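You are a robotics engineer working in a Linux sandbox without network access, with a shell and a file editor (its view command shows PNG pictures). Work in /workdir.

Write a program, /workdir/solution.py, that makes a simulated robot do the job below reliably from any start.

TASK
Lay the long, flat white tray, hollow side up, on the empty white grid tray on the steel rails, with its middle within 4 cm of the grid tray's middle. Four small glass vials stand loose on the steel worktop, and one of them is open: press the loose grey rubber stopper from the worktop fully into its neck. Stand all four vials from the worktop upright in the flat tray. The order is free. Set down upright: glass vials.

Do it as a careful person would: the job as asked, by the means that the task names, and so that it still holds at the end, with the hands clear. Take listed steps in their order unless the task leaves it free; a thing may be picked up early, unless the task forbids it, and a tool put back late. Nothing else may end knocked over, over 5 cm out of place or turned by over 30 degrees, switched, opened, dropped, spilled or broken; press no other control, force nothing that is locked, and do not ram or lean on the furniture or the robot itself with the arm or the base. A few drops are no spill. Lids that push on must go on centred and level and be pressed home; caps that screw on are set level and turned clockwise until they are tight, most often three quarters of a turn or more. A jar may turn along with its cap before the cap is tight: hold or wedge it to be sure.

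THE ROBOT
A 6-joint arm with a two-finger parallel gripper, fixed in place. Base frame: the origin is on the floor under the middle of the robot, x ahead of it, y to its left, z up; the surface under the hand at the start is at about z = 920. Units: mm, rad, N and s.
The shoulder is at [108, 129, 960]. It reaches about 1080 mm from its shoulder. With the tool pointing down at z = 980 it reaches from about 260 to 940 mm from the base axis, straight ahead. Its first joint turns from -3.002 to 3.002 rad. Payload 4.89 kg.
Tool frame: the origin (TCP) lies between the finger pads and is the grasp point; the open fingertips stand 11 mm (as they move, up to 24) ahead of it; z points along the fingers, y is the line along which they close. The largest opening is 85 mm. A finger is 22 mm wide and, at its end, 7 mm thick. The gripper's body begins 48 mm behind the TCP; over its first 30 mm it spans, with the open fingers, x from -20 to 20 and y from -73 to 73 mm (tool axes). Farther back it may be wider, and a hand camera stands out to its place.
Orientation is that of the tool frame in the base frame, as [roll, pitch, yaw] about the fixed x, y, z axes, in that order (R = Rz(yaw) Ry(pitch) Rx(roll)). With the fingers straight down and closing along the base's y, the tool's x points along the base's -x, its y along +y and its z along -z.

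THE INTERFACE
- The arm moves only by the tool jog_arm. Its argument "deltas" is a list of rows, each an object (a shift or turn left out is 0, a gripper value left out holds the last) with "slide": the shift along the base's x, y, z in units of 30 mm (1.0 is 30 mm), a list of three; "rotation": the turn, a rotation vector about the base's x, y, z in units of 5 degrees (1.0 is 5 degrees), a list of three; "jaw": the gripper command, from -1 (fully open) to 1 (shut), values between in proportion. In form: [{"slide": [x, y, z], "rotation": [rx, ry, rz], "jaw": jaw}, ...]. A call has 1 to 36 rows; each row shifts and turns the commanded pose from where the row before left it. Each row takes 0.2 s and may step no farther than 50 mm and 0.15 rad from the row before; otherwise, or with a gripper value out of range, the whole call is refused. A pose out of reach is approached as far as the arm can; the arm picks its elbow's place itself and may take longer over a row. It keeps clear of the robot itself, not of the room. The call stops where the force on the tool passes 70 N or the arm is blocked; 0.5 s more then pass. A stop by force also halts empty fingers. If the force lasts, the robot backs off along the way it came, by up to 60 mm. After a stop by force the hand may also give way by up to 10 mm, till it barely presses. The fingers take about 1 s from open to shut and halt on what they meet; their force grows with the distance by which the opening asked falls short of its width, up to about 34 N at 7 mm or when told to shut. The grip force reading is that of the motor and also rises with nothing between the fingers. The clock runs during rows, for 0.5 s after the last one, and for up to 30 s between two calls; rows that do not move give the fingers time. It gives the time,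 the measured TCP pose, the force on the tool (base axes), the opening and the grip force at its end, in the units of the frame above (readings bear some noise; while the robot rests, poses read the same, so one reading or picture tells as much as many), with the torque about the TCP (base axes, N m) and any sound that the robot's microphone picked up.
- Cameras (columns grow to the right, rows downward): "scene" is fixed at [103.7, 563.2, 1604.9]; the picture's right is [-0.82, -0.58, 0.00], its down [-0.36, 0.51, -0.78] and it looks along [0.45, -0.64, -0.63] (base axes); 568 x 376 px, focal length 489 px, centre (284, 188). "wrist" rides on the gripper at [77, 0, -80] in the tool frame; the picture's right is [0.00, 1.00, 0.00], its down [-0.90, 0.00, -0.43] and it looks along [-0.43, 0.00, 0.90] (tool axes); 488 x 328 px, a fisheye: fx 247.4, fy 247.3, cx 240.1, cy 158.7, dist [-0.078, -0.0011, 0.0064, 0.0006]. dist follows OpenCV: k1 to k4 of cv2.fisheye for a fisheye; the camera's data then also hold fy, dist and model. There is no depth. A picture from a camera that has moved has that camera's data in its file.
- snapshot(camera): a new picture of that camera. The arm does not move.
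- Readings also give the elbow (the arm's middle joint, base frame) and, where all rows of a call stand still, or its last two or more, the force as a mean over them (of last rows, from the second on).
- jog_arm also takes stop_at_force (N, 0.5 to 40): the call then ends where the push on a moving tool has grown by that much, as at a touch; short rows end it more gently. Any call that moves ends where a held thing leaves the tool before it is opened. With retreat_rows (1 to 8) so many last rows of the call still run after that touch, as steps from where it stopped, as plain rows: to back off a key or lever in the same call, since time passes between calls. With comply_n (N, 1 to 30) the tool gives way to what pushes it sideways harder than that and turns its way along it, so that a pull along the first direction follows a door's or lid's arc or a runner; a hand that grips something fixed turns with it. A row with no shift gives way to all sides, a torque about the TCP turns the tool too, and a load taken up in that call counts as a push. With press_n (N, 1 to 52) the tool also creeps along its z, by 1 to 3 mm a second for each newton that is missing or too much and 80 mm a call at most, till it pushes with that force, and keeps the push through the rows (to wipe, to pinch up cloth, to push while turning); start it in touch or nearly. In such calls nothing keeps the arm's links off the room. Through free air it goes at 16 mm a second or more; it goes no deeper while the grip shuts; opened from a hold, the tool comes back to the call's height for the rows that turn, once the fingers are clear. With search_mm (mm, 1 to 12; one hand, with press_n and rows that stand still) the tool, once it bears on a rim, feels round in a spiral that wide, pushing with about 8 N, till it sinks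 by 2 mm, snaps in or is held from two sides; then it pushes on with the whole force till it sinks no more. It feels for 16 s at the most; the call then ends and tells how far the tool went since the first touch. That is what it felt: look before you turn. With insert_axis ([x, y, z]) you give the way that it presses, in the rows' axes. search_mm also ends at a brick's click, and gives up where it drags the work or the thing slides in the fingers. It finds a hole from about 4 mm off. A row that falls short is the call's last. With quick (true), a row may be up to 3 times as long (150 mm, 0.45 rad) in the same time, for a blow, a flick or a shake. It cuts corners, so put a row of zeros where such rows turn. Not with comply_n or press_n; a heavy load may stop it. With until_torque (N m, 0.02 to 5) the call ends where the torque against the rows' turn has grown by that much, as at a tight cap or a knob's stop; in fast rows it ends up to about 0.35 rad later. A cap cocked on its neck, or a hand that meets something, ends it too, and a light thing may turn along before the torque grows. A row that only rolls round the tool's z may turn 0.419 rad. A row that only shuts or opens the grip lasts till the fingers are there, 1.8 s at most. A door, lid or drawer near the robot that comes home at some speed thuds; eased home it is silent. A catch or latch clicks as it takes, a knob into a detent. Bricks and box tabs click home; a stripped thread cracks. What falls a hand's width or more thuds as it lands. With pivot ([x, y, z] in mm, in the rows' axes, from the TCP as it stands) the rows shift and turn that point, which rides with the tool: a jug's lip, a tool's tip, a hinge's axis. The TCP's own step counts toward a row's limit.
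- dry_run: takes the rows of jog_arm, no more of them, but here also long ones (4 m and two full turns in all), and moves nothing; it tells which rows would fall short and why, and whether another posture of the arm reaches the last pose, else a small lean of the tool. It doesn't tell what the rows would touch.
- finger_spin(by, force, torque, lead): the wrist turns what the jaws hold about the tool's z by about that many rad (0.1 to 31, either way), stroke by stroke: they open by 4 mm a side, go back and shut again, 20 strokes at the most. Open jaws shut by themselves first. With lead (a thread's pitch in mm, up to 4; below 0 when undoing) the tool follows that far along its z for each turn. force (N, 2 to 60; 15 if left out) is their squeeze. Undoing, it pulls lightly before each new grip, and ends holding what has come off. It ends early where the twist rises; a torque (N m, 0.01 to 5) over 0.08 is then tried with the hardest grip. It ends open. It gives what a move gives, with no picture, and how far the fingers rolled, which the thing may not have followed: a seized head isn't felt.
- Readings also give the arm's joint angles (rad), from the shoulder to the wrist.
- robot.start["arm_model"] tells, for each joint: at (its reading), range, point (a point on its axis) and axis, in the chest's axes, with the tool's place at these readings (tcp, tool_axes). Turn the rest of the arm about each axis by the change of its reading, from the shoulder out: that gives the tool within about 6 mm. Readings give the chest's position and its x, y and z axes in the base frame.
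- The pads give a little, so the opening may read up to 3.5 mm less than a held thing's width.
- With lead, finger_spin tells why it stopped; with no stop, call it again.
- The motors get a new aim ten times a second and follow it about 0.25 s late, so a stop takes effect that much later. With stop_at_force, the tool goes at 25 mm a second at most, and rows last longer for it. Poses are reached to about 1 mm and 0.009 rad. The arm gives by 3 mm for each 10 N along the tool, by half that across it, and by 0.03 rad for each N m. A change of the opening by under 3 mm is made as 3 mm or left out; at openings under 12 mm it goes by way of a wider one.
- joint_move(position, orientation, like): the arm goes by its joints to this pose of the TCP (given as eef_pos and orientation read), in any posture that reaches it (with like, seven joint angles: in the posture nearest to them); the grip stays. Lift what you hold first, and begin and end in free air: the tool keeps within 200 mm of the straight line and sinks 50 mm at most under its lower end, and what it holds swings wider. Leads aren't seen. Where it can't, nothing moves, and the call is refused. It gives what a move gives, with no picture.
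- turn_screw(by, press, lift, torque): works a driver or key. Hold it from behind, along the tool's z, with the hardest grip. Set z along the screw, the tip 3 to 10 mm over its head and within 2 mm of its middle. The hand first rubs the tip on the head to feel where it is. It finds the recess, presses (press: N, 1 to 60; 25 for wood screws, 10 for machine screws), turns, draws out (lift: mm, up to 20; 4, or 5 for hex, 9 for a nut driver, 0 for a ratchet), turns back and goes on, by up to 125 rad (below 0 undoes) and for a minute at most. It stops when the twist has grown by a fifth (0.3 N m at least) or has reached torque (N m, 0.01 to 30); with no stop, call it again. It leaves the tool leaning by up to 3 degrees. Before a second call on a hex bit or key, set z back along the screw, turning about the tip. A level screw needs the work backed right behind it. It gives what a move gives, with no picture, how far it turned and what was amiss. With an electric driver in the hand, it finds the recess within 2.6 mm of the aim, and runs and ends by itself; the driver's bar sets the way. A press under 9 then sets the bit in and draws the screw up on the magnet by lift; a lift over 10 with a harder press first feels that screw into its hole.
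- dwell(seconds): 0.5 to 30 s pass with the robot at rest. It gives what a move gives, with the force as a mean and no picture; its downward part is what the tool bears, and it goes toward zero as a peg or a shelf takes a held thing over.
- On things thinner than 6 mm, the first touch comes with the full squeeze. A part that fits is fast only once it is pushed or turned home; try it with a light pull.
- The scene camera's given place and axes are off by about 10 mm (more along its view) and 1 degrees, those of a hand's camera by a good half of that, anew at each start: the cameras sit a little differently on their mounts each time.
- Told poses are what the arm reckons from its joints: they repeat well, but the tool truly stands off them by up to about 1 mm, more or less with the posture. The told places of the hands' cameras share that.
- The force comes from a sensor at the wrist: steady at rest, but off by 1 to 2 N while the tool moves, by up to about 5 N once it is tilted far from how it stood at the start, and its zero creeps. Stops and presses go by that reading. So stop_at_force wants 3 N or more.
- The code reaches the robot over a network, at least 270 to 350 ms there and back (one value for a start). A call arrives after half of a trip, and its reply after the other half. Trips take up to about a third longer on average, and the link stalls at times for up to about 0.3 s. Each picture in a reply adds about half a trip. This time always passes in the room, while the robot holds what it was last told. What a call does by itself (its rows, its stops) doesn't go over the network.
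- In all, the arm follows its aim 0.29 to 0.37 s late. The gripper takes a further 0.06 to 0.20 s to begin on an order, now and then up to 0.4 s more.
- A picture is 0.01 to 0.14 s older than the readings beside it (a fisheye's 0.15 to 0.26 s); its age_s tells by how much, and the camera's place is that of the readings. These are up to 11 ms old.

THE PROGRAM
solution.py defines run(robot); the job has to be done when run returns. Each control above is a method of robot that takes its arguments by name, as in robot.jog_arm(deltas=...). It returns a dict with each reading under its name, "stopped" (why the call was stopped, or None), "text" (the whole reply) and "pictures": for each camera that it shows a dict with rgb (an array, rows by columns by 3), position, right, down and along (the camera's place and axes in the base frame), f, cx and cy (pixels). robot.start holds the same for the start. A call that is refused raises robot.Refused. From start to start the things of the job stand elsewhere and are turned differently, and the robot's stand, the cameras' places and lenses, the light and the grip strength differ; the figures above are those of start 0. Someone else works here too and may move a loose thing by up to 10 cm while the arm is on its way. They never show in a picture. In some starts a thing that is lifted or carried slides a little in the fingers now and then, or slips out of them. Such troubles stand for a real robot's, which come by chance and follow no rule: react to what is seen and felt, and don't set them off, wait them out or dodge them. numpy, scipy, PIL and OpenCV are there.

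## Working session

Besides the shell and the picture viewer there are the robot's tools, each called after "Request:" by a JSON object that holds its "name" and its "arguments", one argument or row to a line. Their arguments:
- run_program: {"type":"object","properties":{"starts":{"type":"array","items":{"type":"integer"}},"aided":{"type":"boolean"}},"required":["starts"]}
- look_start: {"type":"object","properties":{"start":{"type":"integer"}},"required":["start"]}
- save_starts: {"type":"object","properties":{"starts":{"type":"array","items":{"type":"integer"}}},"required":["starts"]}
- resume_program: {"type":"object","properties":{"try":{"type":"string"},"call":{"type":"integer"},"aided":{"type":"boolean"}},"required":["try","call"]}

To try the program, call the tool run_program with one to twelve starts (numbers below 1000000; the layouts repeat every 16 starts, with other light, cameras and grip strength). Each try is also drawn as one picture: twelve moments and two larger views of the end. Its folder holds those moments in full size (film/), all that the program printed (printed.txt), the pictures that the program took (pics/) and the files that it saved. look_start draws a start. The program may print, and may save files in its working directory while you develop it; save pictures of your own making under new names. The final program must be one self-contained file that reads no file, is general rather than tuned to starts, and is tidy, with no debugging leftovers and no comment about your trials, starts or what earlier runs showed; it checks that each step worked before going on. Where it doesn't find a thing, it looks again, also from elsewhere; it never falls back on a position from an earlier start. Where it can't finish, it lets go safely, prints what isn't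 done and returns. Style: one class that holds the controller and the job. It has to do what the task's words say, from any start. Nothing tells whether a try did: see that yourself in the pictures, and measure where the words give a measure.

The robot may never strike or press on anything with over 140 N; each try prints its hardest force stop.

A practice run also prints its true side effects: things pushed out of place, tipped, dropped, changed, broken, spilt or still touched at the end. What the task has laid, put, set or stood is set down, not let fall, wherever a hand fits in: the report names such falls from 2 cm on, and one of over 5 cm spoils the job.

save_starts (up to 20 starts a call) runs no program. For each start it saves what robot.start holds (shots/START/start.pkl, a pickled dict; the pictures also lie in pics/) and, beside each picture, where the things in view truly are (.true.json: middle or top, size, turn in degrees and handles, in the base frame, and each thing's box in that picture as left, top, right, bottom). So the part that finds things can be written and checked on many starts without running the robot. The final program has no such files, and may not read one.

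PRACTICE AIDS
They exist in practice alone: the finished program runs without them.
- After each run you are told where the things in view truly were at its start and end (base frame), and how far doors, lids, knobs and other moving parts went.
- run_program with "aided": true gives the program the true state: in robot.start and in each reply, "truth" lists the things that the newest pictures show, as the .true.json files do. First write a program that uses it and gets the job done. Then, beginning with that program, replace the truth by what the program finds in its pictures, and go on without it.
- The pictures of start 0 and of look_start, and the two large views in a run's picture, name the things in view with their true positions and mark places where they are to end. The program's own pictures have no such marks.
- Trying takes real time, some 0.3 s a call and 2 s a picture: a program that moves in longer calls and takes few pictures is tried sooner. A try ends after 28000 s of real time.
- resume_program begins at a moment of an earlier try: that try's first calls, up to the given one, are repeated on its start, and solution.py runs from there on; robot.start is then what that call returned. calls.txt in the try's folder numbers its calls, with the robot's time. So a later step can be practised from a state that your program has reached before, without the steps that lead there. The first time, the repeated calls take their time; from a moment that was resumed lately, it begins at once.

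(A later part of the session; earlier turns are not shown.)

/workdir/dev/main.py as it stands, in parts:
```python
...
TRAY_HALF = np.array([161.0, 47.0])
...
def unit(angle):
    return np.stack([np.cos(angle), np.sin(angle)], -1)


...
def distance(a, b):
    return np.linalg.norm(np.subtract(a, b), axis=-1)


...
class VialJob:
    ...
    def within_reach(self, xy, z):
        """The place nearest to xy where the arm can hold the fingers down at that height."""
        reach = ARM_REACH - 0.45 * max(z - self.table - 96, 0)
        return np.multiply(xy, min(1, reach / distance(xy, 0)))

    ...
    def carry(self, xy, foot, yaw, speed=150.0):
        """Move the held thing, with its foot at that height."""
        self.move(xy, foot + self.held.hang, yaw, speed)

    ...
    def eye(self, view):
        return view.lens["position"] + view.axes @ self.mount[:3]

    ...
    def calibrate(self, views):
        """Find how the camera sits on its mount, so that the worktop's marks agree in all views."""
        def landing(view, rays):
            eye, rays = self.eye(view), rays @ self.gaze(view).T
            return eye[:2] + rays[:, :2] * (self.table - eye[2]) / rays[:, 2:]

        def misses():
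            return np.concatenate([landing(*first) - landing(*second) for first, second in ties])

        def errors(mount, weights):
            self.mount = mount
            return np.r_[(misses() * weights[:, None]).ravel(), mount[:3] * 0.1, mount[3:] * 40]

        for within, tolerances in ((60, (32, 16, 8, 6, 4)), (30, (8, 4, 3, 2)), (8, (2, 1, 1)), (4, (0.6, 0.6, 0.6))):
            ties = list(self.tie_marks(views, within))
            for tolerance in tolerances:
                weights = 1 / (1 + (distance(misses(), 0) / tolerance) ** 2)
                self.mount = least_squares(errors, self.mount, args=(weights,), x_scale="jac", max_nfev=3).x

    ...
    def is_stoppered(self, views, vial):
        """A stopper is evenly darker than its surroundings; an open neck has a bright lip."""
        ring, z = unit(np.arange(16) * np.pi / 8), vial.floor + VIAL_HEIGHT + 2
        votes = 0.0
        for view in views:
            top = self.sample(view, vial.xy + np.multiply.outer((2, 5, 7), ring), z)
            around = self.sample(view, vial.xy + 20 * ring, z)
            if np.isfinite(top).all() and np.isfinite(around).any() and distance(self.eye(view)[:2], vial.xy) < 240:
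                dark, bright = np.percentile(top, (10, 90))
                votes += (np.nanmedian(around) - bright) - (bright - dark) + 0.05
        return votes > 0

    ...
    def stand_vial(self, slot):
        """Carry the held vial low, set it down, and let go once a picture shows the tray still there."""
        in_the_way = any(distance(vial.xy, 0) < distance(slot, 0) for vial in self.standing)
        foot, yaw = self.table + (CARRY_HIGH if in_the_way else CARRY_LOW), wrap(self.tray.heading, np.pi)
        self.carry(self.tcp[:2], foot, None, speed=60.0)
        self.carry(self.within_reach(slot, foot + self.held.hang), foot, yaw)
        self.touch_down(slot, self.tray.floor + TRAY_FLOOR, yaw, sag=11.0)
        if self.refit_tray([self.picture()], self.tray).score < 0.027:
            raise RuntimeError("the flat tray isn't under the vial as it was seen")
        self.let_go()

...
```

Request:
{"name": "run_program", "arguments": {
  "starts": [59,185,200,201,202,203,204,205,206,207,208,209]
}}

```text
start 59: the program ran to its end; ended at 532 s after 247 calls; force stops 0; side effects: none; picture: runs/029_start59/film.png
truly, at the start (base frame, mm): flat white tray middle [506.0, -126.0, 929.0], turned 157.0 degrees; central grid tray top top [816.0, -176.0, 948.0], turned -90.0 degrees; glass vial middle [599.0, 25.0, 944.0], turned 97.0 degrees; flat tray well top [506.0, -126.0, 925.0], turned 157.0 degrees; stoppered vial middle [550.0, -318.0, 944.0], turned -90.0 degrees; stoppered vial middle [430.0, -328.0, 944.0], turned -90.0 degrees; stoppered vial middle [530.0, 292.0, 944.0], turned -90.0 degrees; rubber stopper middle [530.0, 292.0, 966.0], turned -90.0 degrees; rubber stopper middle [420.0, 150.0, 925.0], turned -90.0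 degrees
truly, at the end (base frame, mm): flat white tray middle [817.0, -177.0, 957.0], turned -180.0 degrees; central grid tray top top [816.0, -176.0, 948.0], turned -90.0 degrees; glass vial middle [837.0, -176.0, 977.0], turned 95.0 degrees; flat tray well top [817.0, -177.0, 953.0], turned -180.0 degrees; stoppered vial middle [873.0, -177.0, 977.0], turned -23.0 degrees; stoppered vial middle [800.0, -177.0, 977.0], turned -21.0 degrees; stoppered vial middle [763.0, -177.0, 977.0], turned -151.0 degrees; rubber stopper middle [800.0, -177.0, 999.0], turned -21.0 degrees; rubber stopper middle [837.0, -176.0, 999.0], turned -128.0 degrees; rubber stopper middle [763.0, -177.0, 999.0], turned -151.0 degrees; rubber stopper middle [873.0, -177.0, 999.0], turned -23.0 degrees; central grid tray middle [816.0, -176.0, 934.0], turned -90.0 degrees
truly, parts that move: lane stop peg slides from 0 (shut) to 25 (open) mm: 0 at the start, 0 to 0 on the way, 0 at the end; doser plunger slides from 0 (shut) to 20 (open) mm: -0 at the start, -0 to -0 on the way, -0 at the end; digital scale tare button slides from 0 (shut) to 2 (open) mm: -0 at the start, -0 to -0 on the way, -0 at the end; infeed switch turns from 0 (shut) to 60 (open) degrees: 0 at the start, 0 to 0 on the way, 0 at the end; main switch turns from 0 (shut) to 60 (open) degrees: 60 at the start, 60 to 60 on the way, 60 at the end; outfeed switch turns from 0 (shut) to 60 (open) degrees: 0 at the start, 0 to 0 on the way, 0 at the end; fill button slides from 0 (shut) to 4 (open) mm: -0 at the start, -0 to -0 on the way, -0 at the end; turntable switch turns from 0 (shut) to 60 (open) degrees: 0 at the start, 0 to 0 on the way, 0 at the end
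Trouble: the vial slipped out of the fingers.
Done.

start 185: the program ran to its end; ended at 527 s after 235 calls; force stops 0; side effects: none; picture: runs/029_start185/film.png
truly, at the start (base frame, mm): flat white tray middle [519.0, -128.0, 929.0], turned -12.0 degrees; central grid tray top top [816.0, -76.0, 948.0], turned -90.0 degrees; glass vial middle [574.0, 26.0, 944.0], turned -150.0 degrees; flat tray well top [519.0, -128.0, 925.0], turned -12.0 degrees; stoppered vial middle [550.0, -300.0, 944.0], turned -90.0 degrees; stoppered vial middle [430.0, -310.0, 944.0], turned -90.0 degrees; stoppered vial middle [530.0, 310.0, 944.0], turned -90.0 degrees; rubber stopper middle [430.0, -310.0, 966.0], turned -90.0 degrees; rubber stopper middle [550.0, -300.0, 966.0], turned -90.0 degrees
truly, at the end (base frame, mm): flat white tray middle [816.0, -76.0, 957.0], turned 0.0 degrees; central grid tray top top [816.0, -76.0, 948.0], turned -90.0 degrees; glass vial middle [873.0, -78.0, 977.0], turned -157.0 degrees; flat tray well top [816.0, -76.0, 953.0], turned 0.0 degrees; stoppered vial middle [837.0, -77.0, 977.0], turned -29.0 degrees; stoppered vial middle [800.0, -77.0, 977.0], turned -23.0 degrees; stoppered vial middle [765.0, -77.0, 977.0], turned -150.0 degrees; rubber stopper middle [800.0, -77.0, 999.0], turned -23.0 degrees; rubber stopper middle [837.0, -77.0, 999.0], turned -29.0 degrees; rubber stopper middle [765.0, -77.0, 999.0], turned -150.0 degrees; rubber stopper middle [873.0, -78.0, 999.0], turned -162.0 degrees; central grid tray middle [816.0, -76.0, 934.0], turned -90.0 degrees
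truly, parts that move: lane stop peg slides from 0 (shut) to 25 (open) mm: 0 at the start, 0 to 0 on the way, 0 at the end; infeed switch turns from 0 (shut) to 60 (open) degrees: 0 at the start, 0 to 0 on the way, 0 at the end; main switch turns from 0 (shut) to 60 (open) degrees: 60 at the start, 60 to 60 on the way, 60 at the end; outfeed switch turns from 0 (shut) to 60 (open) degrees: 0 at the start, 0 to 0 on the way, 0 at the end; fill button slides from 0 (shut) to 4 (open) mm: -0 at the start, -0 to -0 on the way, -0 at the end; turntable switch turns from 0 (shut) to 60 (open) degrees: 0 at the start, 0 to 0 on the way, 0 at the end; reset button slides from 0 (shut) to 4 (open) mm: -0 at the start, -0 to -0 on the way, -0 at the end; doser plunger slides from 0 (shut) to 20 (open) mm: -0 at the start, -0 to -0 on the way, -0 at the end
Trouble: the flat tray slipped out of the fingers.
Done.

start 200: the program ran to its end; ended at 439 s after 203 calls; force stops 0; side effects: none; picture: runs/029_start200/film.png
truly, at the start (base frame, mm): flat white tray middle [587.0, -39.0, 929.0], turned 178.0 degrees; central grid tray top top [916.0, -76.0, 948.0], turned -90.0 degrees; glass vial middle [605.0, 301.0, 944.0], turned -173.0 degrees; flat tray well top [587.0, -39.0, 925.0], turned 178.0 degrees; stoppered vial middle [650.0, -401.0, 944.0], turned -90.0 degrees; stoppered vial middle [530.0, -411.0, 944.0], turned -90.0 degrees; stoppered vial middle [630.0, 209.0, 944.0], turned -90.0 degrees; rubber stopper middle [520.0, 250.0, 925.0], turned -90.0 degrees; rubber stopper middle [630.0, 209.0, 966.0], turned -90.0 degrees
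truly, at the end (base frame, mm): flat white tray middle [911.0, -77.0, 957.0], turned 180.0 degrees; central grid tray top top [916.0, -76.0, 948.0], turned -90.0 degrees; glass vial middle [799.0, -76.0, 977.0], turned 137.0 degrees; flat tray well top [911.0, -77.0, 953.0], turned 180.0 degrees; stoppered vial middle [910.0, -77.0, 977.0], turned -29.0 degrees; stoppered vial middle [836.0, -76.0, 977.0], turned -11.0 degrees; stoppered vial middle [872.0, -77.0, 977.0], turned -130.0 degrees; rubber stopper middle [872.0, -77.0, 999.0], turned -130.0 degrees; rubber stopper middle [836.0, -76.0, 999.0], turned -11.0 degrees; rubber stopper middle [910.0, -77.0, 999.0], turned -29.0 degrees; rubber stopper middle [799.0, -76.0, 999.0], turned -135.0 degrees; central grid tray middle [916.0, -76.0, 934.0], turned -90.0 degrees
truly, parts that move: lane stop peg slides from 0 (shut) to 25 (open) mm: 0 at the start, 0 to 0 on the way, 0 at the end; doser plunger slides from 0 (shut) to 20 (open) mm: -0 at the start, -0 to -0 on the way, -0 at the end; infeed switch turns from 0 (shut) to 60 (open) degrees: 0 at the start, 0 to 0 on the way, 0 at the end; main switch turns from 0 (shut) to 60 (open) degrees: 60 at the start, 60 to 60 on the way, 60 at the end; outfeed switch turns from 0 (shut) to 60 (open) degrees: 0 at the start, 0 to 0 on the way, 0 at the end; fill button slides from 0 (shut) to 4 (open) mm: -0 at the start, -0 to -0 on the way, -0 at the end; turntable switch turns from 0 (shut) to 60 (open) degrees: 0 at the start, 0 to 0 on the way, 0 at the end; reset button slides from 0 (shut) to 4 (open) mm: -0 at the start, -0 to -0 on the way, -0 at the end
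Done.

start 201: the program ran to its end; ended at 437 s after 202 calls; force stops 0; side effects: none; picture: runs/029_start201/film.png
truly, at the start (base frame, mm): flat white tray middle [519.0, -128.0, 929.0], turned -12.0 degrees; central grid tray top top [816.0, -76.0, 948.0], turned -90.0 degrees; glass vial middle [574.0, 26.0, 944.0], turned -150.0 degrees; flat tray well top [519.0, -128.0, 925.0], turned -12.0 degrees; stoppered vial middle [550.0, -300.0, 944.0], turned -90.0 degrees; stoppered vial middle [430.0, -310.0, 944.0], turned -90.0 degrees; stoppered vial middle [530.0, 310.0, 944.0], turned -90.0 degrees; rubber stopper middle [420.0, 250.0, 925.0], turned -90.0 degrees; rubber stopper middle [530.0, 310.0, 966.0], turned -90.0 degrees; rubber stopper middle [550.0, -300.0, 966.0], turned -90.0 degrees; rubber stopper middle [430.0, -310.0, 966.0], turned -90.0 degrees; central grid tray middle [816.0, -76.0, 934.0], turned -90.0 degrees
truly, at the end (base frame, mm): flat white tray middle [816.0, -76.0, 957.0], turned 0.0 degrees; central grid tray top top [816.0, -76.0, 948.0], turned -90.0 degrees; glass vial middle [873.0, -75.0, 977.0], turned -158.0 degrees; flat tray well top [816.0, -76.0, 953.0], turned 0.0 degrees; stoppered vial middle [836.0, -75.0, 977.0], turned -30.0 degrees; stoppered vial middle [799.0, -75.0, 977.0], turned -23.0 degrees; stoppered vial middle [763.0, -75.0, 977.0], turned -151.0 degrees; rubber stopper middle [799.0, -75.0, 999.0], turned -23.0 degrees; rubber stopper middle [836.0, -75.0, 999.0], turned -30.0 degrees; rubber stopper middle [763.0, -75.0, 999.0], turned -151.0 degrees; rubber stopper middle [873.0, -75.0, 999.0], turned -148.0 degrees; central grid tray middle [816.0,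 -76.0, 934.0], turned -90.0 degrees
truly, parts that move: lane stop peg slides from 0 (shut) to 25 (open) mm: 0 at the start, 0 to 0 on the way, 0 at the end; doser plunger slides from 0 (shut) to 20 (open) mm: -0 at the start, -0 to -0 on the way, -0 at the end; infeed switch turns from 0 (shut) to 60 (open) degrees: 0 at the start, 0 to 0 on the way, 0 at the end; main switch turns from 0 (shut) to 60 (open) degrees: 60 at the start, 60 to 60 on the way, 60 at the end; outfeed switch turns from 0 (shut) to 60 (open) degrees: 0 at the start, 0 to 0 on the way, 0 at the end; fill button slides from 0 (shut) to 4 (open) mm: -0 at the start, -0 to -0 on the way, -0 at the end; turntable switch turns from 0 (shut) to 60 (open) degrees: 0 at the start, 0 to 0 on the way, 0 at the end; reset button slides from 0 (shut) to 4 (open) mm: -0 at the start, -0 to -0 on the way, -0 at the end
Done.

start 202: the program ran to its end; ended at 562 s after 244 calls; force stops 0; side effects: none; picture: runs/029_start202/film.png
truly, at the start (base frame, mm): flat white tray middle [457.0, -163.0, 929.0], turned 170.0 degrees; central grid tray top top [816.0, -176.0, 948.0], turned -90.0 degrees; glass vial middle [503.0, 213.0, 944.0], turned 115.0 degrees; flat tray well top [457.0, -163.0, 925.0], turned 170.0 degrees; stoppered vial middle [550.0, -285.0, 944.0], turned -90.0 degrees; stoppered vial middle [430.0, -295.0, 944.0], turned -90.0 degrees; stoppered vial middle [530.0, 325.0, 944.0], turned -90.0 degrees; rubber stopper middle [550.0, -285.0, 966.0], turned -90.0 degrees; rubber stopper middle [430.0, -295.0, 966.0], turned -90.0 degrees; central grid tray middle [816.0, -176.0, 934.0], turned -90.0 degrees; rubber stopper middle [420.0, 150.0, 925.0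], turned -90.0 degrees
truly, at the end (base frame, mm): flat white tray middle [816.0, -175.0, 957.0], turned 180.0 degrees; central grid tray top top [816.0, -176.0, 948.0], turned -90.0 degrees; glass vial middle [801.0, -176.0, 977.0], turned 65.0 degrees; flat tray well top [816.0, -175.0, 953.0], turned 180.0 degrees; stoppered vial middle [874.0, -177.0, 977.0], turned -36.0 degrees; stoppered vial middle [836.0, -177.0, 977.0], turned -23.0 degrees; stoppered vial middle [764.0, -175.0, 977.0], turned -151.0 degrees; rubber stopper middle [801.0, -176.0, 999.0], turned -133.0 degrees; rubber stopper middle [836.0, -177.0, 999.0], turned -23.0 degrees; rubber stopper middle [764.0, -175.0, 999.0], turned -151.0 degrees; rubber stopper middle [874.0, -177.0, 999.0], turned -36.0 degrees; central grid tray middle [816.0, -176.0, 934.0], turned -90.0 degrees
truly, parts that move: lane stop peg slides from 0 (shut) to 25 (open) mm: 0 at the start, 0 to 0 on the way, 0 at the end; infeed switch turns from 0 (shut) to 60 (open) degrees: 0 at the start, 0 to 0 on the way, 0 at the end; main switch turns from 0 (shut) to 60 (open) degrees: 60 at the start, 60 to 60 on the way, 60 at the end; outfeed switch turns from 0 (shut) to 60 (open) degrees: 0 at the start, 0 to 0 on the way, 0 at the end; fill button slides from 0 (shut) to 4 (open) mm: -0 at the start, -0 to -0 on the way, -0 at the end; turntable switch turns from 0 (shut) to 60 (open) degrees: 0 at the start, 0 to 0 on the way, 0 at the end; reset button slides from 0 (shut) to 4 (open) mm: -0 at the start, -0 to -0 on the way, -0 at the end; doser plunger slides from 0 (shut) to 20 (open) mm: -0 at the start, -0 to -0 on the way, -0 at the end
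Trouble: the vial slid down in the fingers.
Done.

start 203: the program ran to its end; ended at 528 s after 243 calls; force stops 0; side effects: none; picture: runs/029_start203/film.png
truly, at the start (base frame, mm): flat white tray middle [506.0, -126.0, 929.0], turned 157.0 degrees; central grid tray top top [816.0, -176.0, 948.0], turned -90.0 degrees; glass vial middle [599.0, 25.0, 944.0], turned 97.0 degrees; flat tray well top [506.0, -126.0, 925.0], turned 157.0 degrees; stoppered vial middle [550.0, -318.0, 944.0], turned -90.0 degrees; stoppered vial middle [430.0, -328.0, 944.0], turned -90.0 degrees; stoppered vial middle [530.0, 292.0, 944.0], turned -90.0 degrees; rubber stopper middle [420.0, 150.0, 925.0], turned -90.0 degrees; rubber stopper middle [530.0, 292.0, 966.0], turned -90.0 degrees
truly, at the end (base frame, mm): flat white tray middle [817.0, -176.0, 957.0], turned 180.0 degrees; central grid tray top top [817.0, -176.0, 948.0], turned -90.0 degrees; glass vial middle [837.0, -175.0, 977.0], turned 114.0 degrees; flat tray well top [817.0, -176.0, 953.0], turned 180.0 degrees; stoppered vial middle [875.0, -176.0, 977.0], turned -21.0 degrees; stoppered vial middle [801.0, -176.0, 977.0], turned -22.0 degrees; stoppered vial middle [764.0, -176.0, 977.0], turned -151.0 degrees; rubber stopper middle [801.0, -176.0, 999.0], turned -22.0 degrees; rubber stopper middle [837.0, -175.0, 999.0], turned -119.0 degrees; rubber stopper middle [764.0, -176.0, 999.0], turned -151.0 degrees; rubber stopper middle [875.0, -176.0, 999.0], turned -21.0 degrees; central grid tray middle [817.0, -176.0, 934.0], turned -90.0 degrees
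truly, parts that move: lane stop peg slides from 0 (shut) to 25 (open) mm: 0 at the start, 0 to 0 on the way, 0 at the end; digital scale tare button slides from 0 (shut) to 2 (open) mm: -0 at the start, -0 to -0 on the way, -0 at the end; doser plunger slides from 0 (shut) to 20 (open) mm: -0 at the start, -0 to -0 on the way, -0 at the end; infeed switch turns from 0 (shut) to 60 (open) degrees: 0 at the start, 0 to 0 on the way, 0 at the end; main switch turns from 0 (shut) to 60 (open) degrees: 60 at the start, 60 to 60 on the way, 60 at the end; outfeed switch turns from 0 (shut) to 60 (open) degrees: 0 at the start, 0 to 0 on the way, 0 at the end; fill button slides from 0 (shut) to 4 (open) mm: -0 at the start, -0 to -0 on the way, -0 at the end; turntable switch turns from 0 (shut) to 60 (open) degrees: 0 at the start, 0 to 0 on the way, 0 at the end
Trouble: the flat tray slipped out of the fingers.
Done.

start 204: the program ran to its end; ended at 470 s after 203 calls; force stops 0; side effects: none; picture: runs/029_start204/film.png
truly, at the start (base frame, mm): flat white tray middle [520.0, -307.0, 929.0], turned 170.0 degrees; central grid tray top top [866.0, -126.0, 948.0], turned -90.0 degrees; glass vial middle [641.0, -85.0, 944.0], turned 16.0 degrees; flat tray well top [520.0, -307.0, 925.0], turned 170.0 degrees; stoppered vial middle [600.0, -497.0, 944.0], turned -90.0 degrees; stoppered vial middle [480.0, -507.0, 944.0], turned -90.0 degrees; stoppered vial middle [580.0, 113.0, 944.0], turned -90.0 degrees; rubber stopper middle [580.0, 113.0, 966.0], turned -90.0 degrees; rubber stopper middle [470.0, 200.0, 925.0], turned -90.0 degrees
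truly, at the end (base frame, mm): flat white tray middle [867.0, -127.0, 957.0], turned 180.0 degrees; central grid tray top top [866.0, -126.0, 948.0], turned -90.0 degrees; glass vial middle [907.0, -126.0, 977.0], turned 34.0 degrees; flat tray well top [867.0, -127.0, 953.0], turned 180.0 degrees; stoppered vial middle [796.0, -126.0, 977.0], turned -10.0 degrees; stoppered vial middle [833.0, -126.0, 977.0], turned 0.0 degrees; stoppered vial middle [871.0, -126.0, 977.0], turned -111.0 degrees; rubber stopper middle [871.0, -126.0, 999.0], turned -111.0 degrees; rubber stopper middle [833.0, -126.0, 999.0], turned 0.0 degrees; rubber stopper middle [907.0, -126.0, 999.0], turned -136.0 degrees; rubber stopper middle [796.0, -126.0, 999.0], turned -10.0 degrees; central grid tray middle [866.0, -126.0, 934.0], turned -90.0 degrees
truly, parts that move: lane stop peg slides from 0 (shut) to 25 (open) mm: 0 at the start, 0 to 0 on the way, 0 at the end; doser plunger slides from 0 (shut) to 20 (open) mm: -0 at the start, -0 to -0 on the way, -0 at the end; infeed switch turns from 0 (shut) to 60 (open) degrees: 0 at the start, 0 to 0 on the way, 0 at the end; main switch turns from 0 (shut) to 60 (open) degrees: 60 at the start, 60 to 60 on the way, 60 at the end; outfeed switch turns from 0 (shut) to 60 (open) degrees: 0 at the start, 0 to 0 on the way, 0 at the end; fill button slides from 0 (shut) to 4 (open) mm: -0 at the start, -0 to -0 on the way, -0 at the end; turntable switch turns from 0 (shut) to 60 (open) degrees: 0 at the start, 0 to 0 on the way, 0 at the end; reset button slides from 0 (shut) to 4 (open) mm: -0 at the start, -0 to -0 on the way, -0 at the end
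Done.

start 205: the program ran to its end; ended at 472 s after 198 calls; force stops 0; side effects: none; picture: runs/029_start205/film.png
truly, at the start (base frame, mm): flat white tray middle [475.0, -21.0, 929.0], turned -174.0 degrees; central grid tray top top [816.0, -126.0, 948.0], turned -90.0 degrees; glass vial middle [523.0, 223.0, 944.0], turned 39.0 degrees; flat tray well top [475.0, -21.0, 925.0], turned -174.0 degrees; stoppered vial middle [550.0, -207.0, 944.0], turned -90.0 degrees; stoppered vial middle [430.0, -217.0, 944.0], turned -90.0 degrees; stoppered vial middle [530.0, 403.0, 944.0], turned -90.0 degrees; rubber stopper middle [530.0, 403.0, 966.0], turned -90.0 degrees; rubber stopper middle [420.0, 200.0, 925.0], turned -90.0 degrees; lane stop peg middle [720.0, 355.0, 928.0], slid to 0.0 (shut 0.0, open 25.0)
truly, at the end (base frame, mm): flat white tray middle [817.0, -126.0, 957.0], turned -180.0 degrees; central grid tray top top [816.0, -126.0, 948.0], turned -90.0 degrees; glass vial middle [799.0, -127.0, 977.0], turned -12.0 degrees; flat tray well top [817.0, -126.0, 953.0], turned -180.0 degrees; stoppered vial middle [873.0, -127.0, 977.0], turned -50.0 degrees; stoppered vial middle [835.0, -127.0, 977.0], turned -40.0 degrees; stoppered vial middle [763.0, -127.0, 977.0], turned -160.0 degrees; rubber stopper middle [799.0, -127.0, 999.0], turned -131.0 degrees; rubber stopper middle [835.0, -127.0, 999.0], turned -40.0 degrees; rubber stopper middle [763.0, -127.0, 999.0], turned -160.0 degrees; rubber stopper middle [873.0, -127.0, 999.0], turned -50.0 degrees; central grid tray middle [816.0, -126.0, 934.0], turned -90.0 degrees
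truly, parts that move: lane stop peg slides from 0 (shut) to 25 (open) mm: 0 at the start, 0 to 0 on the way, 0 at the end; doser plunger slides from 0 (shut) to 20 (open) mm: -0 at the start, -0 to -0 on the way, -0 at the end; infeed switch turns from 0 (shut) to 60 (open) degrees: 0 at the start, 0 to 0 on the way, 0 at the end; main switch turns from 0 (shut) to 60 (open) degrees: 60 at the start, 60 to 60 on the way, 60 at the end; outfeed switch turns from 0 (shut) to 60 (open) degrees: 0 at the start, 0 to 0 on the way, 0 at the end; fill button slides from 0 (shut) to 4 (open) mm: -0 at the start, -0 to -0 on the way, -0 at the end; turntable switch turns from 0 (shut) to 60 (open) degrees: 0 at the start, 0 to 0 on the way, 0 at the end; reset button slides from 0 (shut) to 4 (open) mm: -0 at the start, -0 to -0 on the way, -0 at the end
Done.

start 206: the program ran to its end; ended at 456 s after 189 calls; force stops 0; side effects: none; picture: runs/029_start206/film.png
truly, at the start (base frame, mm): flat white tray middle [490.0, -117.0, 929.0], turned 174.0 degrees; central grid tray top top [866.0, -126.0, 948.0], turned -90.0 degrees; glass vial middle [400.0, 28.0, 944.0], turned -112.0 degrees; flat tray well top [490.0, -117.0, 925.0], turned 174.0 degrees; stoppered vial middle [600.0, -471.0, 944.0], turned -90.0 degrees; stoppered vial middle [480.0, -481.0, 944.0], turned -90.0 degrees; stoppered vial middle [580.0, 139.0, 944.0], turned -90.0 degrees; rubber stopper middle [480.0, -481.0, 966.0], turned -90.0 degrees; rubber stopper middle [600.0, -471.0, 966.0], turned -90.0 degrees; infeed switch middle [578.0, -625.0, 991.0], turned to 0.0 degrees (shut 0.0, open 60.0); main switch middle [652.0, -625.0, 991.0], turned to 60.0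 degrees (shut 0.0, open 60.0)
truly, at the end (base frame, mm): flat white tray middle [867.0, -126.0, 957.0], turned -180.0 degrees; central grid tray top top [866.0, -126.0, 948.0], turned -90.0 degrees; glass vial middle [833.0, -127.0, 977.0], turned -123.0 degrees; flat tray well top [867.0, -126.0, 953.0], turned -180.0 degrees; stoppered vial middle [869.0, -127.0, 977.0], turned -11.0 degrees; stoppered vial middle [795.0, -126.0, 977.0], turned -1.0 degrees; stoppered vial middle [906.0, -127.0, 977.0], turned -119.0 degrees; rubber stopper middle [869.0, -127.0, 999.0], turned -11.0 degrees; rubber stopper middle [833.0, -127.0, 999.0], turned -137.0 degrees; rubber stopper middle [906.0, -127.0, 999.0], turned -119.0 degrees; rubber stopper middle [795.0, -126.0, 999.0], turned -1.0 degrees; central grid tray middle [867.0, -126.0, 934.0], turned -90.0 degrees
truly, parts that move: infeed switch turns from 0 (shut) to 60 (open) degrees: 0 at the start, 0 to 0 on the way, 0 at the end; main switch turns from 0 (shut) to 60 (open) degrees: 60 at the start, 60 to 60 on the way, 60 at the end; lane stop peg slides from 0 (shut) to 25 (open) mm: 0 at the start, 0 to 0 on the way, 0 at the end; outfeed switch turns from 0 (shut) to 60 (open) degrees: 0 at the start, 0 to 0 on the way, 0 at the end; fill button slides from 0 (shut) to 4 (open) mm: -0 at the start, -0 to -0 on the way, -0 at the end; turntable switch turns from 0 (shut) to 60 (open) degrees: 0 at the start, 0 to 0 on the way, 0 at the end; reset button slides from 0 (shut) to 4 (open) mm: -0 at the start, -0 to -0 on the way, -0 at the end; doser plunger slides from 0 (shut) to 20 (open) mm: -0 at the start, -0 to -0 on the way, -0 at the end
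Done.

start 207: the program ran to its end; ended at 448 s after 214 calls; force stops 0; side effects: none; picture: runs/029_start207/film.png
truly, at the start (base frame, mm): flat white tray middle [630.0, 62.0, 929.0], turned -99.0 degrees; central grid tray top top [866.0, -126.0, 948.0], turned -90.0 degrees; glass vial middle [470.0, 251.0, 944.0], turned 173.0 degrees; flat tray well top [630.0, 62.0, 925.0], turned -99.0 degrees; stoppered vial middle [600.0, -204.0, 944.0], turned -90.0 degrees; stoppered vial middle [480.0, -214.0, 944.0], turned -90.0 degrees; stoppered vial middle [580.0, 406.0, 944.0], turned -90.0 degrees; rubber stopper middle [470.0, 200.0, 925.0], turned -90.0 degrees; rubber stopper middle [580.0, 406.0, 966.0], turned -90.0 degrees; lane stop peg middle [770.0, 355.0, 928.0], slid to 0.0 (shut 0.0, open 25.0)
truly, at the end (base frame, mm): flat white tray middle [867.0, -126.0, 957.0], turned 180.0 degrees; central grid tray top top [867.0, -126.0, 948.0], turned -90.0 degrees; glass vial middle [832.0, -126.0, 977.0], turned 113.0 degrees; flat tray well top [867.0, -126.0, 953.0], turned 180.0 degrees; stoppered vial middle [904.0, -127.0, 977.0], turned -50.0 degrees; stoppered vial middle [867.0, -127.0, 977.0], turned -31.0 degrees; stoppered vial middle [798.0, -127.0, 977.0], turned -158.0 degrees; rubber stopper middle [867.0, -127.0, 999.0], turned -31.0 degrees; rubber stopper middle [832.0, -126.0, 999.0], turned -151.0 degrees; rubber stopper middle [904.0, -127.0, 999.0], turned -50.0 degrees; rubber stopper middle [798.0, -127.0, 999.0], turned -158.0 degrees; central grid tray middle [867.0, -126.0, 934.0], turned -90.0 degrees
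truly, parts that move: lane stop peg slides from 0 (shut) to 25 (open) mm: 0 at the start, 0 to 0 on the way, 0 at the end; infeed switch turns from 0 (shut) to 60 (open) degrees: 0 at the start, 0 to 0 on the way, 0 at the end; main switch turns from 0 (shut) to 60 (open) degrees: 60 at the start, 60 to 60 on the way, 60 at the end; outfeed switch turns from 0 (shut) to 60 (open) degrees: 0 at the start, 0 to 0 on the way, 0 at the end; fill button slides from 0 (shut) to 4 (open) mm: -0 at the start, -0 to -0 on the way, -0 at the end; turntable switch turns from 0 (shut) to 60 (open) degrees: 0 at the start, 0 to 0 on the way, 0 at the end; reset button slides from 0 (shut) to 4 (open) mm: -0 at the start, -0 to -0 on the way, -0 at the end; doser plunger slides from 0 (shut) to 20 (open) mm: -0 at the start, -0 to -0 on the way, -0 at the end
Done.

start 208: the program ran to its end; ended at 442 s after 195 calls; force stops 0; side effects: none; picture: runs/029_start208/film.png
truly, at the start (base frame, mm): flat white tray middle [516.0, -172.0, 929.0], turned 141.0 degrees; central grid tray top top [866.0, -126.0, 948.0], turned -90.0 degrees; glass vial middle [528.0, 304.0, 944.0], turned -124.0 degrees; flat tray well top [516.0, -172.0, 925.0], turned 141.0 degrees; stoppered vial middle [600.0, -341.0, 944.0], turned -90.0 degrees; stoppered vial middle [480.0, -351.0, 944.0], turned -90.0 degrees; stoppered vial middle [580.0, 269.0, 944.0], turned -90.0 degrees; rubber stopper middle [600.0, -341.0, 966.0], turned -90.0 degrees; rubber stopper middle [480.0, -351.0, 966.0], turned -90.0 degrees; central grid tray middle [866.0, -126.0, 934.0], turned -90.0 degrees
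truly, at the end (base frame, mm): flat white tray middle [865.0, -126.0, 957.0], turned 180.0 degrees; central grid tray top top [866.0, -126.0, 948.0], turned -90.0 degrees; glass vial middle [796.0, -126.0, 977.0], turned 176.0 degrees; flat tray well top [865.0, -126.0, 953.0], turned 180.0 degrees; stoppered vial middle [904.0, -125.0, 977.0], turned -29.0 degrees; stoppered vial middle [868.0, -126.0, 977.0], turned -22.0 degrees; stoppered vial middle [832.0, -126.0, 977.0], turned -100.0 degrees; rubber stopper middle [868.0, -126.0, 999.0], turned -22.0 degrees; rubber stopper middle [832.0, -126.0, 999.0], turned -100.0 degrees; rubber stopper middle [904.0, -125.0, 999.0], turned -29.0 degrees; rubber stopper middle [796.0, -126.0, 999.0], turned 174.0 degrees; central grid tray middle [866.0, -126.0, 934.0], turned -90.0 degrees
truly, parts that move: lane stop peg slides from 0 (shut) to 25 (open) mm: 0 at the start, 0 to 0 on the way, 0 at the end; infeed switch turns from 0 (shut) to 60 (open) degrees: 0 at the start, 0 to 0 on the way, 0 at the end; main switch turns from 0 (shut) to 60 (open) degrees: 60 at the start, 60 to 60 on the way, 60 at the end; outfeed switch turns from 0 (shut) to 60 (open) degrees: 0 at the start, 0 to 0 on the way, 0 at the end; fill button slides from 0 (shut) to 4 (open) mm: -0 at the start, -0 to -0 on the way, -0 at the end; turntable switch turns from 0 (shut) to 60 (open) degrees: 0 at the start, 0 to 0 on the way, 0 at the end; reset button slides from 0 (shut) to 4 (open) mm: -0 at the start, -0 to -0 on the way, -0 at the end; doser plunger slides from 0 (shut) to 20 (open) mm: -0 at the start, -0 to -0 on the way, -0 at the end
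Done.

start 209: the program ran to its end; ended at 456 s after 200 calls; force stops 0; side effects: none; picture: runs/029_start209/film.png
truly, at the start (base frame, mm): flat white tray middle [450.0, -304.0, 929.0], turned 153.0 degrees; central grid tray top top [816.0, -176.0, 948.0], turned -90.0 degrees; glass vial middle [420.0, -92.0, 944.0], turned 95.0 degrees; flat tray well top [450.0, -304.0, 925.0], turned 153.0 degrees; stoppered vial middle [550.0, -444.0, 944.0], turned -90.0 degrees; stoppered vial middle [430.0, -454.0, 944.0], turned -90.0 degrees; stoppered vial middle [530.0, 166.0, 944.0], turned -90.0 degrees; rubber stopper middle [530.0, 166.0, 966.0], turned -90.0 degrees; rubber stopper middle [420.0, 150.0, 925.0], turned -90.0 degrees
truly, at the end (base frame, mm): flat white tray middle [816.0, -177.0, 957.0], turned -180.0 degrees; central grid tray top top [816.0, -176.0, 948.0], turned -90.0 degrees; glass vial middle [837.0, -176.0, 977.0], turned 113.0 degrees; flat tray well top [816.0, -177.0, 953.0], turned -180.0 degrees; stoppered vial middle [874.0, -176.0, 977.0], turned -10.0 degrees; stoppered vial middle [800.0, -176.0, 977.0], turned 0.0 degrees; stoppered vial middle [763.0, -176.0, 977.0], turned -119.0 degrees; rubber stopper middle [800.0, -176.0, 999.0], turned 0.0 degrees; rubber stopper middle [837.0, -176.0, 999.0], turned -135.0 degrees; rubber stopper middle [763.0, -176.0, 999.0], turned -119.0 degrees; rubber stopper middle [874.0, -176.0, 999.0], turned -10.0 degrees; central grid tray middle [816.0, -176.0, 934.0], turned -90.0 degrees
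truly, parts that move: lane stop peg slides from 0 (shut) to 25 (open) mm: 0 at the start, 0 to 0 on the way, 0 at the end; digital scale tare button slides from 0 (shut) to 2 (open) mm: -0 at the start, -0 to -0 on the way, -0 at the end; doser plunger slides from 0 (shut) to 20 (open) mm: -0 at the start, -0 to -0 on the way, -0 at the end; infeed switch turns from 0 (shut) to 60 (open) degrees: 0 at the start, 0 to 0 on the way, 0 at the end; main switch turns from 0 (shut) to 60 (open) degrees: 60 at the start, 60 to 60 on the way, 60 at the end; outfeed switch turns from 0 (shut) to 60 (open) degrees: 0 at the start, 0 to 0 on the way, 0 at the end; fill button slides from 0 (shut) to 4 (open) mm: -0 at the start, -0 to -0 on the way, -0 at the end; turntable switch turns from 0 (shut) to 60 (open) degrees: 0 at the start, 0 to 0 on the way, 0 at the end
Done.
```

```bash
cd /workdir; cp dev/main.py dev/main_v5.py; for s in 59 202 185 203; do echo == $s; grep -B4 -A6 "PRINT Trouble" runs/029_start$s/trace.txt | cut -c1-200; grep SURVEY runs/029_start$s/trace.txt | tail -1 | cut -c1-600; done; grep -h "find_lying" runs/029*/trace.txt
```

```text
== 59
grip -> None
pick_vial -> None
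  #122 t262 [549.0, -317.4, 1022.5] att[-60.0, 0.0, -0.0] F[-0.1, 0.1, -1.0] M[-0.04, 0.0, -0.03] w0.0 g24.0   
  #123 t262 [549.0, -317.4, 1022.5] att[-60.0, 0.0, -0.0] F[-0.1, 0.1, -1.0] M[-0.04, 0.0, -0.03] w0.0 g24.0   
PRINT Trouble: the vial slipped out of the fingers.
  #124 t264 [549.1, -317.5, 1049.2] att[-60.0, 0.0, -0.0] F[-0.3, -0.1, -0.7] M[-0.03, -0.05, -0.03] w0.0 g24.5   
clear_hand -> None
  #125 t267 [548.7, -317.0, 1154.1] att[-60.0, -0.0, 0.0] F[-0.1, -0.2, -1.2] M[0.01, -0.01, -0.01] w0.0 g24.5   
  #126 t269 [548.7, -317.0, 1154.0] att[-60.0, -0.0, 0.0] F[-0.1, -0.1, -1.0] M[-0.01, -0.02, -0.02] w84.9 g0.0   
  #127 t273 [485.5, -410.1, 1154.4] att[0.0, -0.0, 0.0] F[0.0, 0.6, -0.6] M[-0.09, 0.02, -0.01] w84.9 g0.0   
  #128 picture
SURVEY vials [{xy=[529.15, 291.8] floor=919.40 score=0.88 lead=0.77 stoppered=True} {xy=[597.8, 25.85] floor=919.40 score=0.86 lead=0.71 stoppered=True} {xy=[548.2, -318.5] floor=919.40 score=0.81 lead=0.65 stoppered=True} {xy=[429.3, -327.8] floor=919.40 score=0.81 lead=0.69 stoppered=True}] stoppers [] tray {xy=[816.0, -177.0] floor=947.40 slope=0.00 heading=0.00 score=0.41} grid {xy=[816.0, -176.0] floor=947.40 slope=0.00 heading=0.00 score=0.24}
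== 202
grip -> None
pick_vial -> None
  #143 t326 [429.7, -295.6, 1022.8] att[-70.0, -0.0, -0.0] F[0.6, -0.8, -0.5] M[0.12, 0.07, 0.02] w18.9 g39.3   
  #144 t326 [429.7, -295.6, 1022.8] att[-70.0, -0.0, -0.0] F[0.6, -0.8, -0.5] M[0.12, 0.07, 0.02] w18.9 g39.3   
PRINT Trouble: the vial slid down in the fingers.
  #145 t329 [429.9, -296.3, 987.8] att[-70.0, -0.0, -0.0] F[-0.2, -0.7, 1.9] M[0.05, -0.04, 0.03] w18.9 g40.0 {'stop_at_force': 4.0} stopped in row 12: the force on the tool changed by as much as was 
  #146 t331 [429.9, -296.3, 987.8] att[-70.0, -0.0, -0.0] F[-0.1, -0.7, 1.6] M[0.06, -0.04, 0.03] w18.9 g39.3 {'stop_at_force': 4.0} stopped in row 3: the force on the tool changed by as much as was a
  #147 t333 [429.9, -296.2, 987.8] att[-70.0, -0.0, -0.0] F[-0.1, -0.4, 0.9] M[0.06, -0.04, 0.03] w35.6 g0.0   
  #148 t335 [430.0, -296.0, 1047.6] att[-70.0, 0.0, 0.0] F[0.2, -0.1, -0.8] M[0.01, 0.03, 0.02] w35.6 g0.1   
clear_hand -> None
  #149 t338 [429.5, -295.5, 1154.5] att[-70.0, -0.0, -0.0] F[0.6, -1.0, -0.9] M[0.13, 0.09, 0.02] w35.6 g0.0   
SURVEY vials [{xy=[530.3, 324.15] floor=919.70 score=0.88 lead=0.76 stoppered=True} {xy=[503.5, 212.5] floor=919.70 score=0.85 lead=0.73 stoppered=True} {xy=[429.7, -296.2] floor=919.70 score=0.82 lead=0.62 stoppered=True}] stoppers [] tray {xy=[817.0, -176.0] floor=947.70 slope=0.00 heading=-0.01 score=0.36} grid {xy=[816.0, -176.0] floor=947.70 slope=0.00 heading=0.00 score=0.22}
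== 185
  #91 t198 [526.3, -92.9, 959.0] att[-12.0, 0.0, 0.0] F[0.3, -0.5, -2.7] M[0.18, 0.04, -0.01] w21.6 g32.3   
pick_tray -> 1
  #92 t201 [526.2, -92.8, 997.0] att[-12.0, 0.0, -0.0] F[-0.1, 0.0, -0.3] M[0.02, 0.0, -0.02] w0.0 g25.6   
  #93 t201 [526.2, -92.8, 997.0] att[-12.0, 0.0, -0.0] F[-0.1, 0.0, -0.3] M[0.02, 0.0, -0.02] w0.0 g25.6   
PRINT Trouble: the flat tray slipped out of the fingers.
  #94 t204 [526.3, -93.2, 1048.9] att[-12.0, 0.0, -0.0] F[-0.1, -0.3, -0.6] M[0.04, -0.03, -0.01] w0.0 g25.1   
clear_hand -> None
  #95 t207 [526.0, -92.7, 1154.6] att[-12.0, -0.0, 0.0] F[-0.4, 0.2, -0.2] M[-0.04, -0.05, 0.02] w0.0 g25.0   
  #96 t209 [526.0, -92.7, 1154.6] att[-12.0, -0.0, 0.0] F[-0.3, -0.1, -0.2] M[0.0, -0.03, 0.01] w85.1 g0.1   
  #97 t212 [485.6, -410.6, 1155.1] att[-0.0, 0.0, 0.0] F[0.1, 0.2, 0.5] M[-0.03, 0.04, 0.01] w85.1 g0.1   
  #98 picture
SURVEY vials [{xy=[530.0, 309.3] floor=919.40 score=0.88 lead=0.77 stoppered=True} {xy=[574.15, 26.5] floor=919.40 score=0.88 lead=0.69 stoppered=True} {xy=[550.0, -300.6] floor=919.40 score=0.77 lead=0.63 stoppered=True} {xy=[430.0, -310.25] floor=919.40 score=0.67 lead=0.53 stoppered=True}] stoppers [] tray {xy=[518.0, -130.0] floor=919.40 slope=0.00 heading=-0.22 score=0.20} grid {xy=[816.0, -76.0] floor=948.00 slope=0.00 heading=0.00 score=0.27}
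== 203
pick_tray -> 1
  #97 t203 [520.3, -91.8, 1016.9] att[-23.0, 0.0, -0.0] F[-0.2, 0.1, -2.6] M[0.08, -0.07, -0.01] w21.5 g34.7   
  #98 t207 [661.5, -114.8, 1016.5] att[-12.0, -0.0, 0.0] F[-0.9, 0.1, 0.3] M[-0.02, -0.13, 0.0] w0.0 g26.2   
  #99 t207 [661.5, -114.8, 1016.5] att[-12.0, -0.0, 0.0] F[-0.9, 0.1, 0.3] M[-0.02, -0.13, 0.0] w0.0 g26.2   
PRINT Trouble: the flat tray slipped out of the fingers.
  #100 t209 [661.4, -114.6, 1050.0] att[-12.0, -0.0, 0.0] F[-0.6, 0.2, -0.2] M[-0.04, -0.08, -0.01] w0.0 g26.0   
clear_hand -> None
  #101 t212 [661.1, -114.4, 1155.0] att[-12.0, 0.0, -0.0] F[-0.4, 0.4, 0.0] M[-0.07, -0.05, -0.01] w0.0 g25.9   
  #102 t214 [661.2, -114.5, 1155.0] att[-12.0, 0.0, -0.0] F[-0.4, 0.4, 0.2] M[-0.06, -0.05, 0.0] w84.8 g0.0   
  #103 t217 [485.4, -409.8, 1155.4] att[-0.0, 0.0, 0.0] F[-0.3, 0.6, 0.3] M[-0.1, -0.03, 0.01] w84.8 g0.0   
  #104 picture
SURVEY vials [{xy=[529.7, 291.95] floor=920.30 score=0.88 lead=0.74 stoppered=True} {xy=[600.45, 24.85] floor=920.30 score=0.87 lead=0.69 stoppered=True} {xy=[550.0, -317.65] floor=920.30 score=0.86 lead=0.65 stoppered=True} {xy=[430.15, -327.65] floor=920.30 score=0.85 lead=0.70 stoppered=True}] stoppers [] tray {xy=[608.0, -149.0] floor=936.04 slope=0.13 heading=-0.27 score=0.15} grid {xy=[816.0, -176.0] floor=948.00 slope=0.00 heading=0.00 score=0.24}
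```

```bash
cd /workdir; cat > /tmp/ed.py <<'E'
p='dev/main.py'; s=open(p).read()
def rep(a,b,n=1):
    global s
    assert s.count(a)==n,(a,s.count(a)); s=s.replace(a,b)
rep('''        """Carry the held vial low, set it down, and let go once a picture shows the tray still there."""
''','''        """Carry the held vial low and in over the tray's near end, never over the open rails.

        Set it down, and let go once a picture shows the tray still there.
        """
''')
rep('''        self.carry(self.within_reach(slot, foot + self.held.hang), foot, yaw)
''','''        self.carry(self.tray.xy - (TRAY_HALF[0] + 30) * unit(yaw), foot, yaw)
        self.carry(self.within_reach(slot, foot + self.held.hang), foot, yaw, speed=100.0)
''')
rep('''        for within, tolerances in ((60, (32, 16, 8, 6, 4)), (30, (8, 4, 3, 2)), (8, (2, 1, 1)), (4, (0.6, 0.6, 0.6))):
''','''        for within, tolerances in ((60, (32, 16, 8, 6, 4)), (30, (8, 4, 3, 2)),
                                   (8, (2, 1, 1)), (4, (0.6, 0.6, 0.6))):
''')
rep('''            if np.isfinite(top).all() and np.isfinite(around).any() and distance(self.eye(view)[:2], vial.xy) < 240:
''','''            near = distance(self.eye(view)[:2], vial.xy) < 240
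            if near and np.isfinite(top).all() and np.isfinite(around).any():
''')
open(p,'w').write(s)
E
python /tmp/ed.py; cat dev/main.py dev/trace.py > solution.py; python -c "import solution"; awk 'length>108{print FNR": "length}' dev/main.py; grep -l "slipped\|slid \|in the way" runs/*/printed.txt | sed 's/.*start//; s/\/.*//' | sort -n | uniq -c | tr '\n' ' '
```

```text
383: 111
681: 110
761: 110
845: 109
      1 2       2 10       1 14       2 27       1 31       3 37       1 41       1 43       1 45       1 54       3 59       1 131       2 185       1 202       1 203 
```

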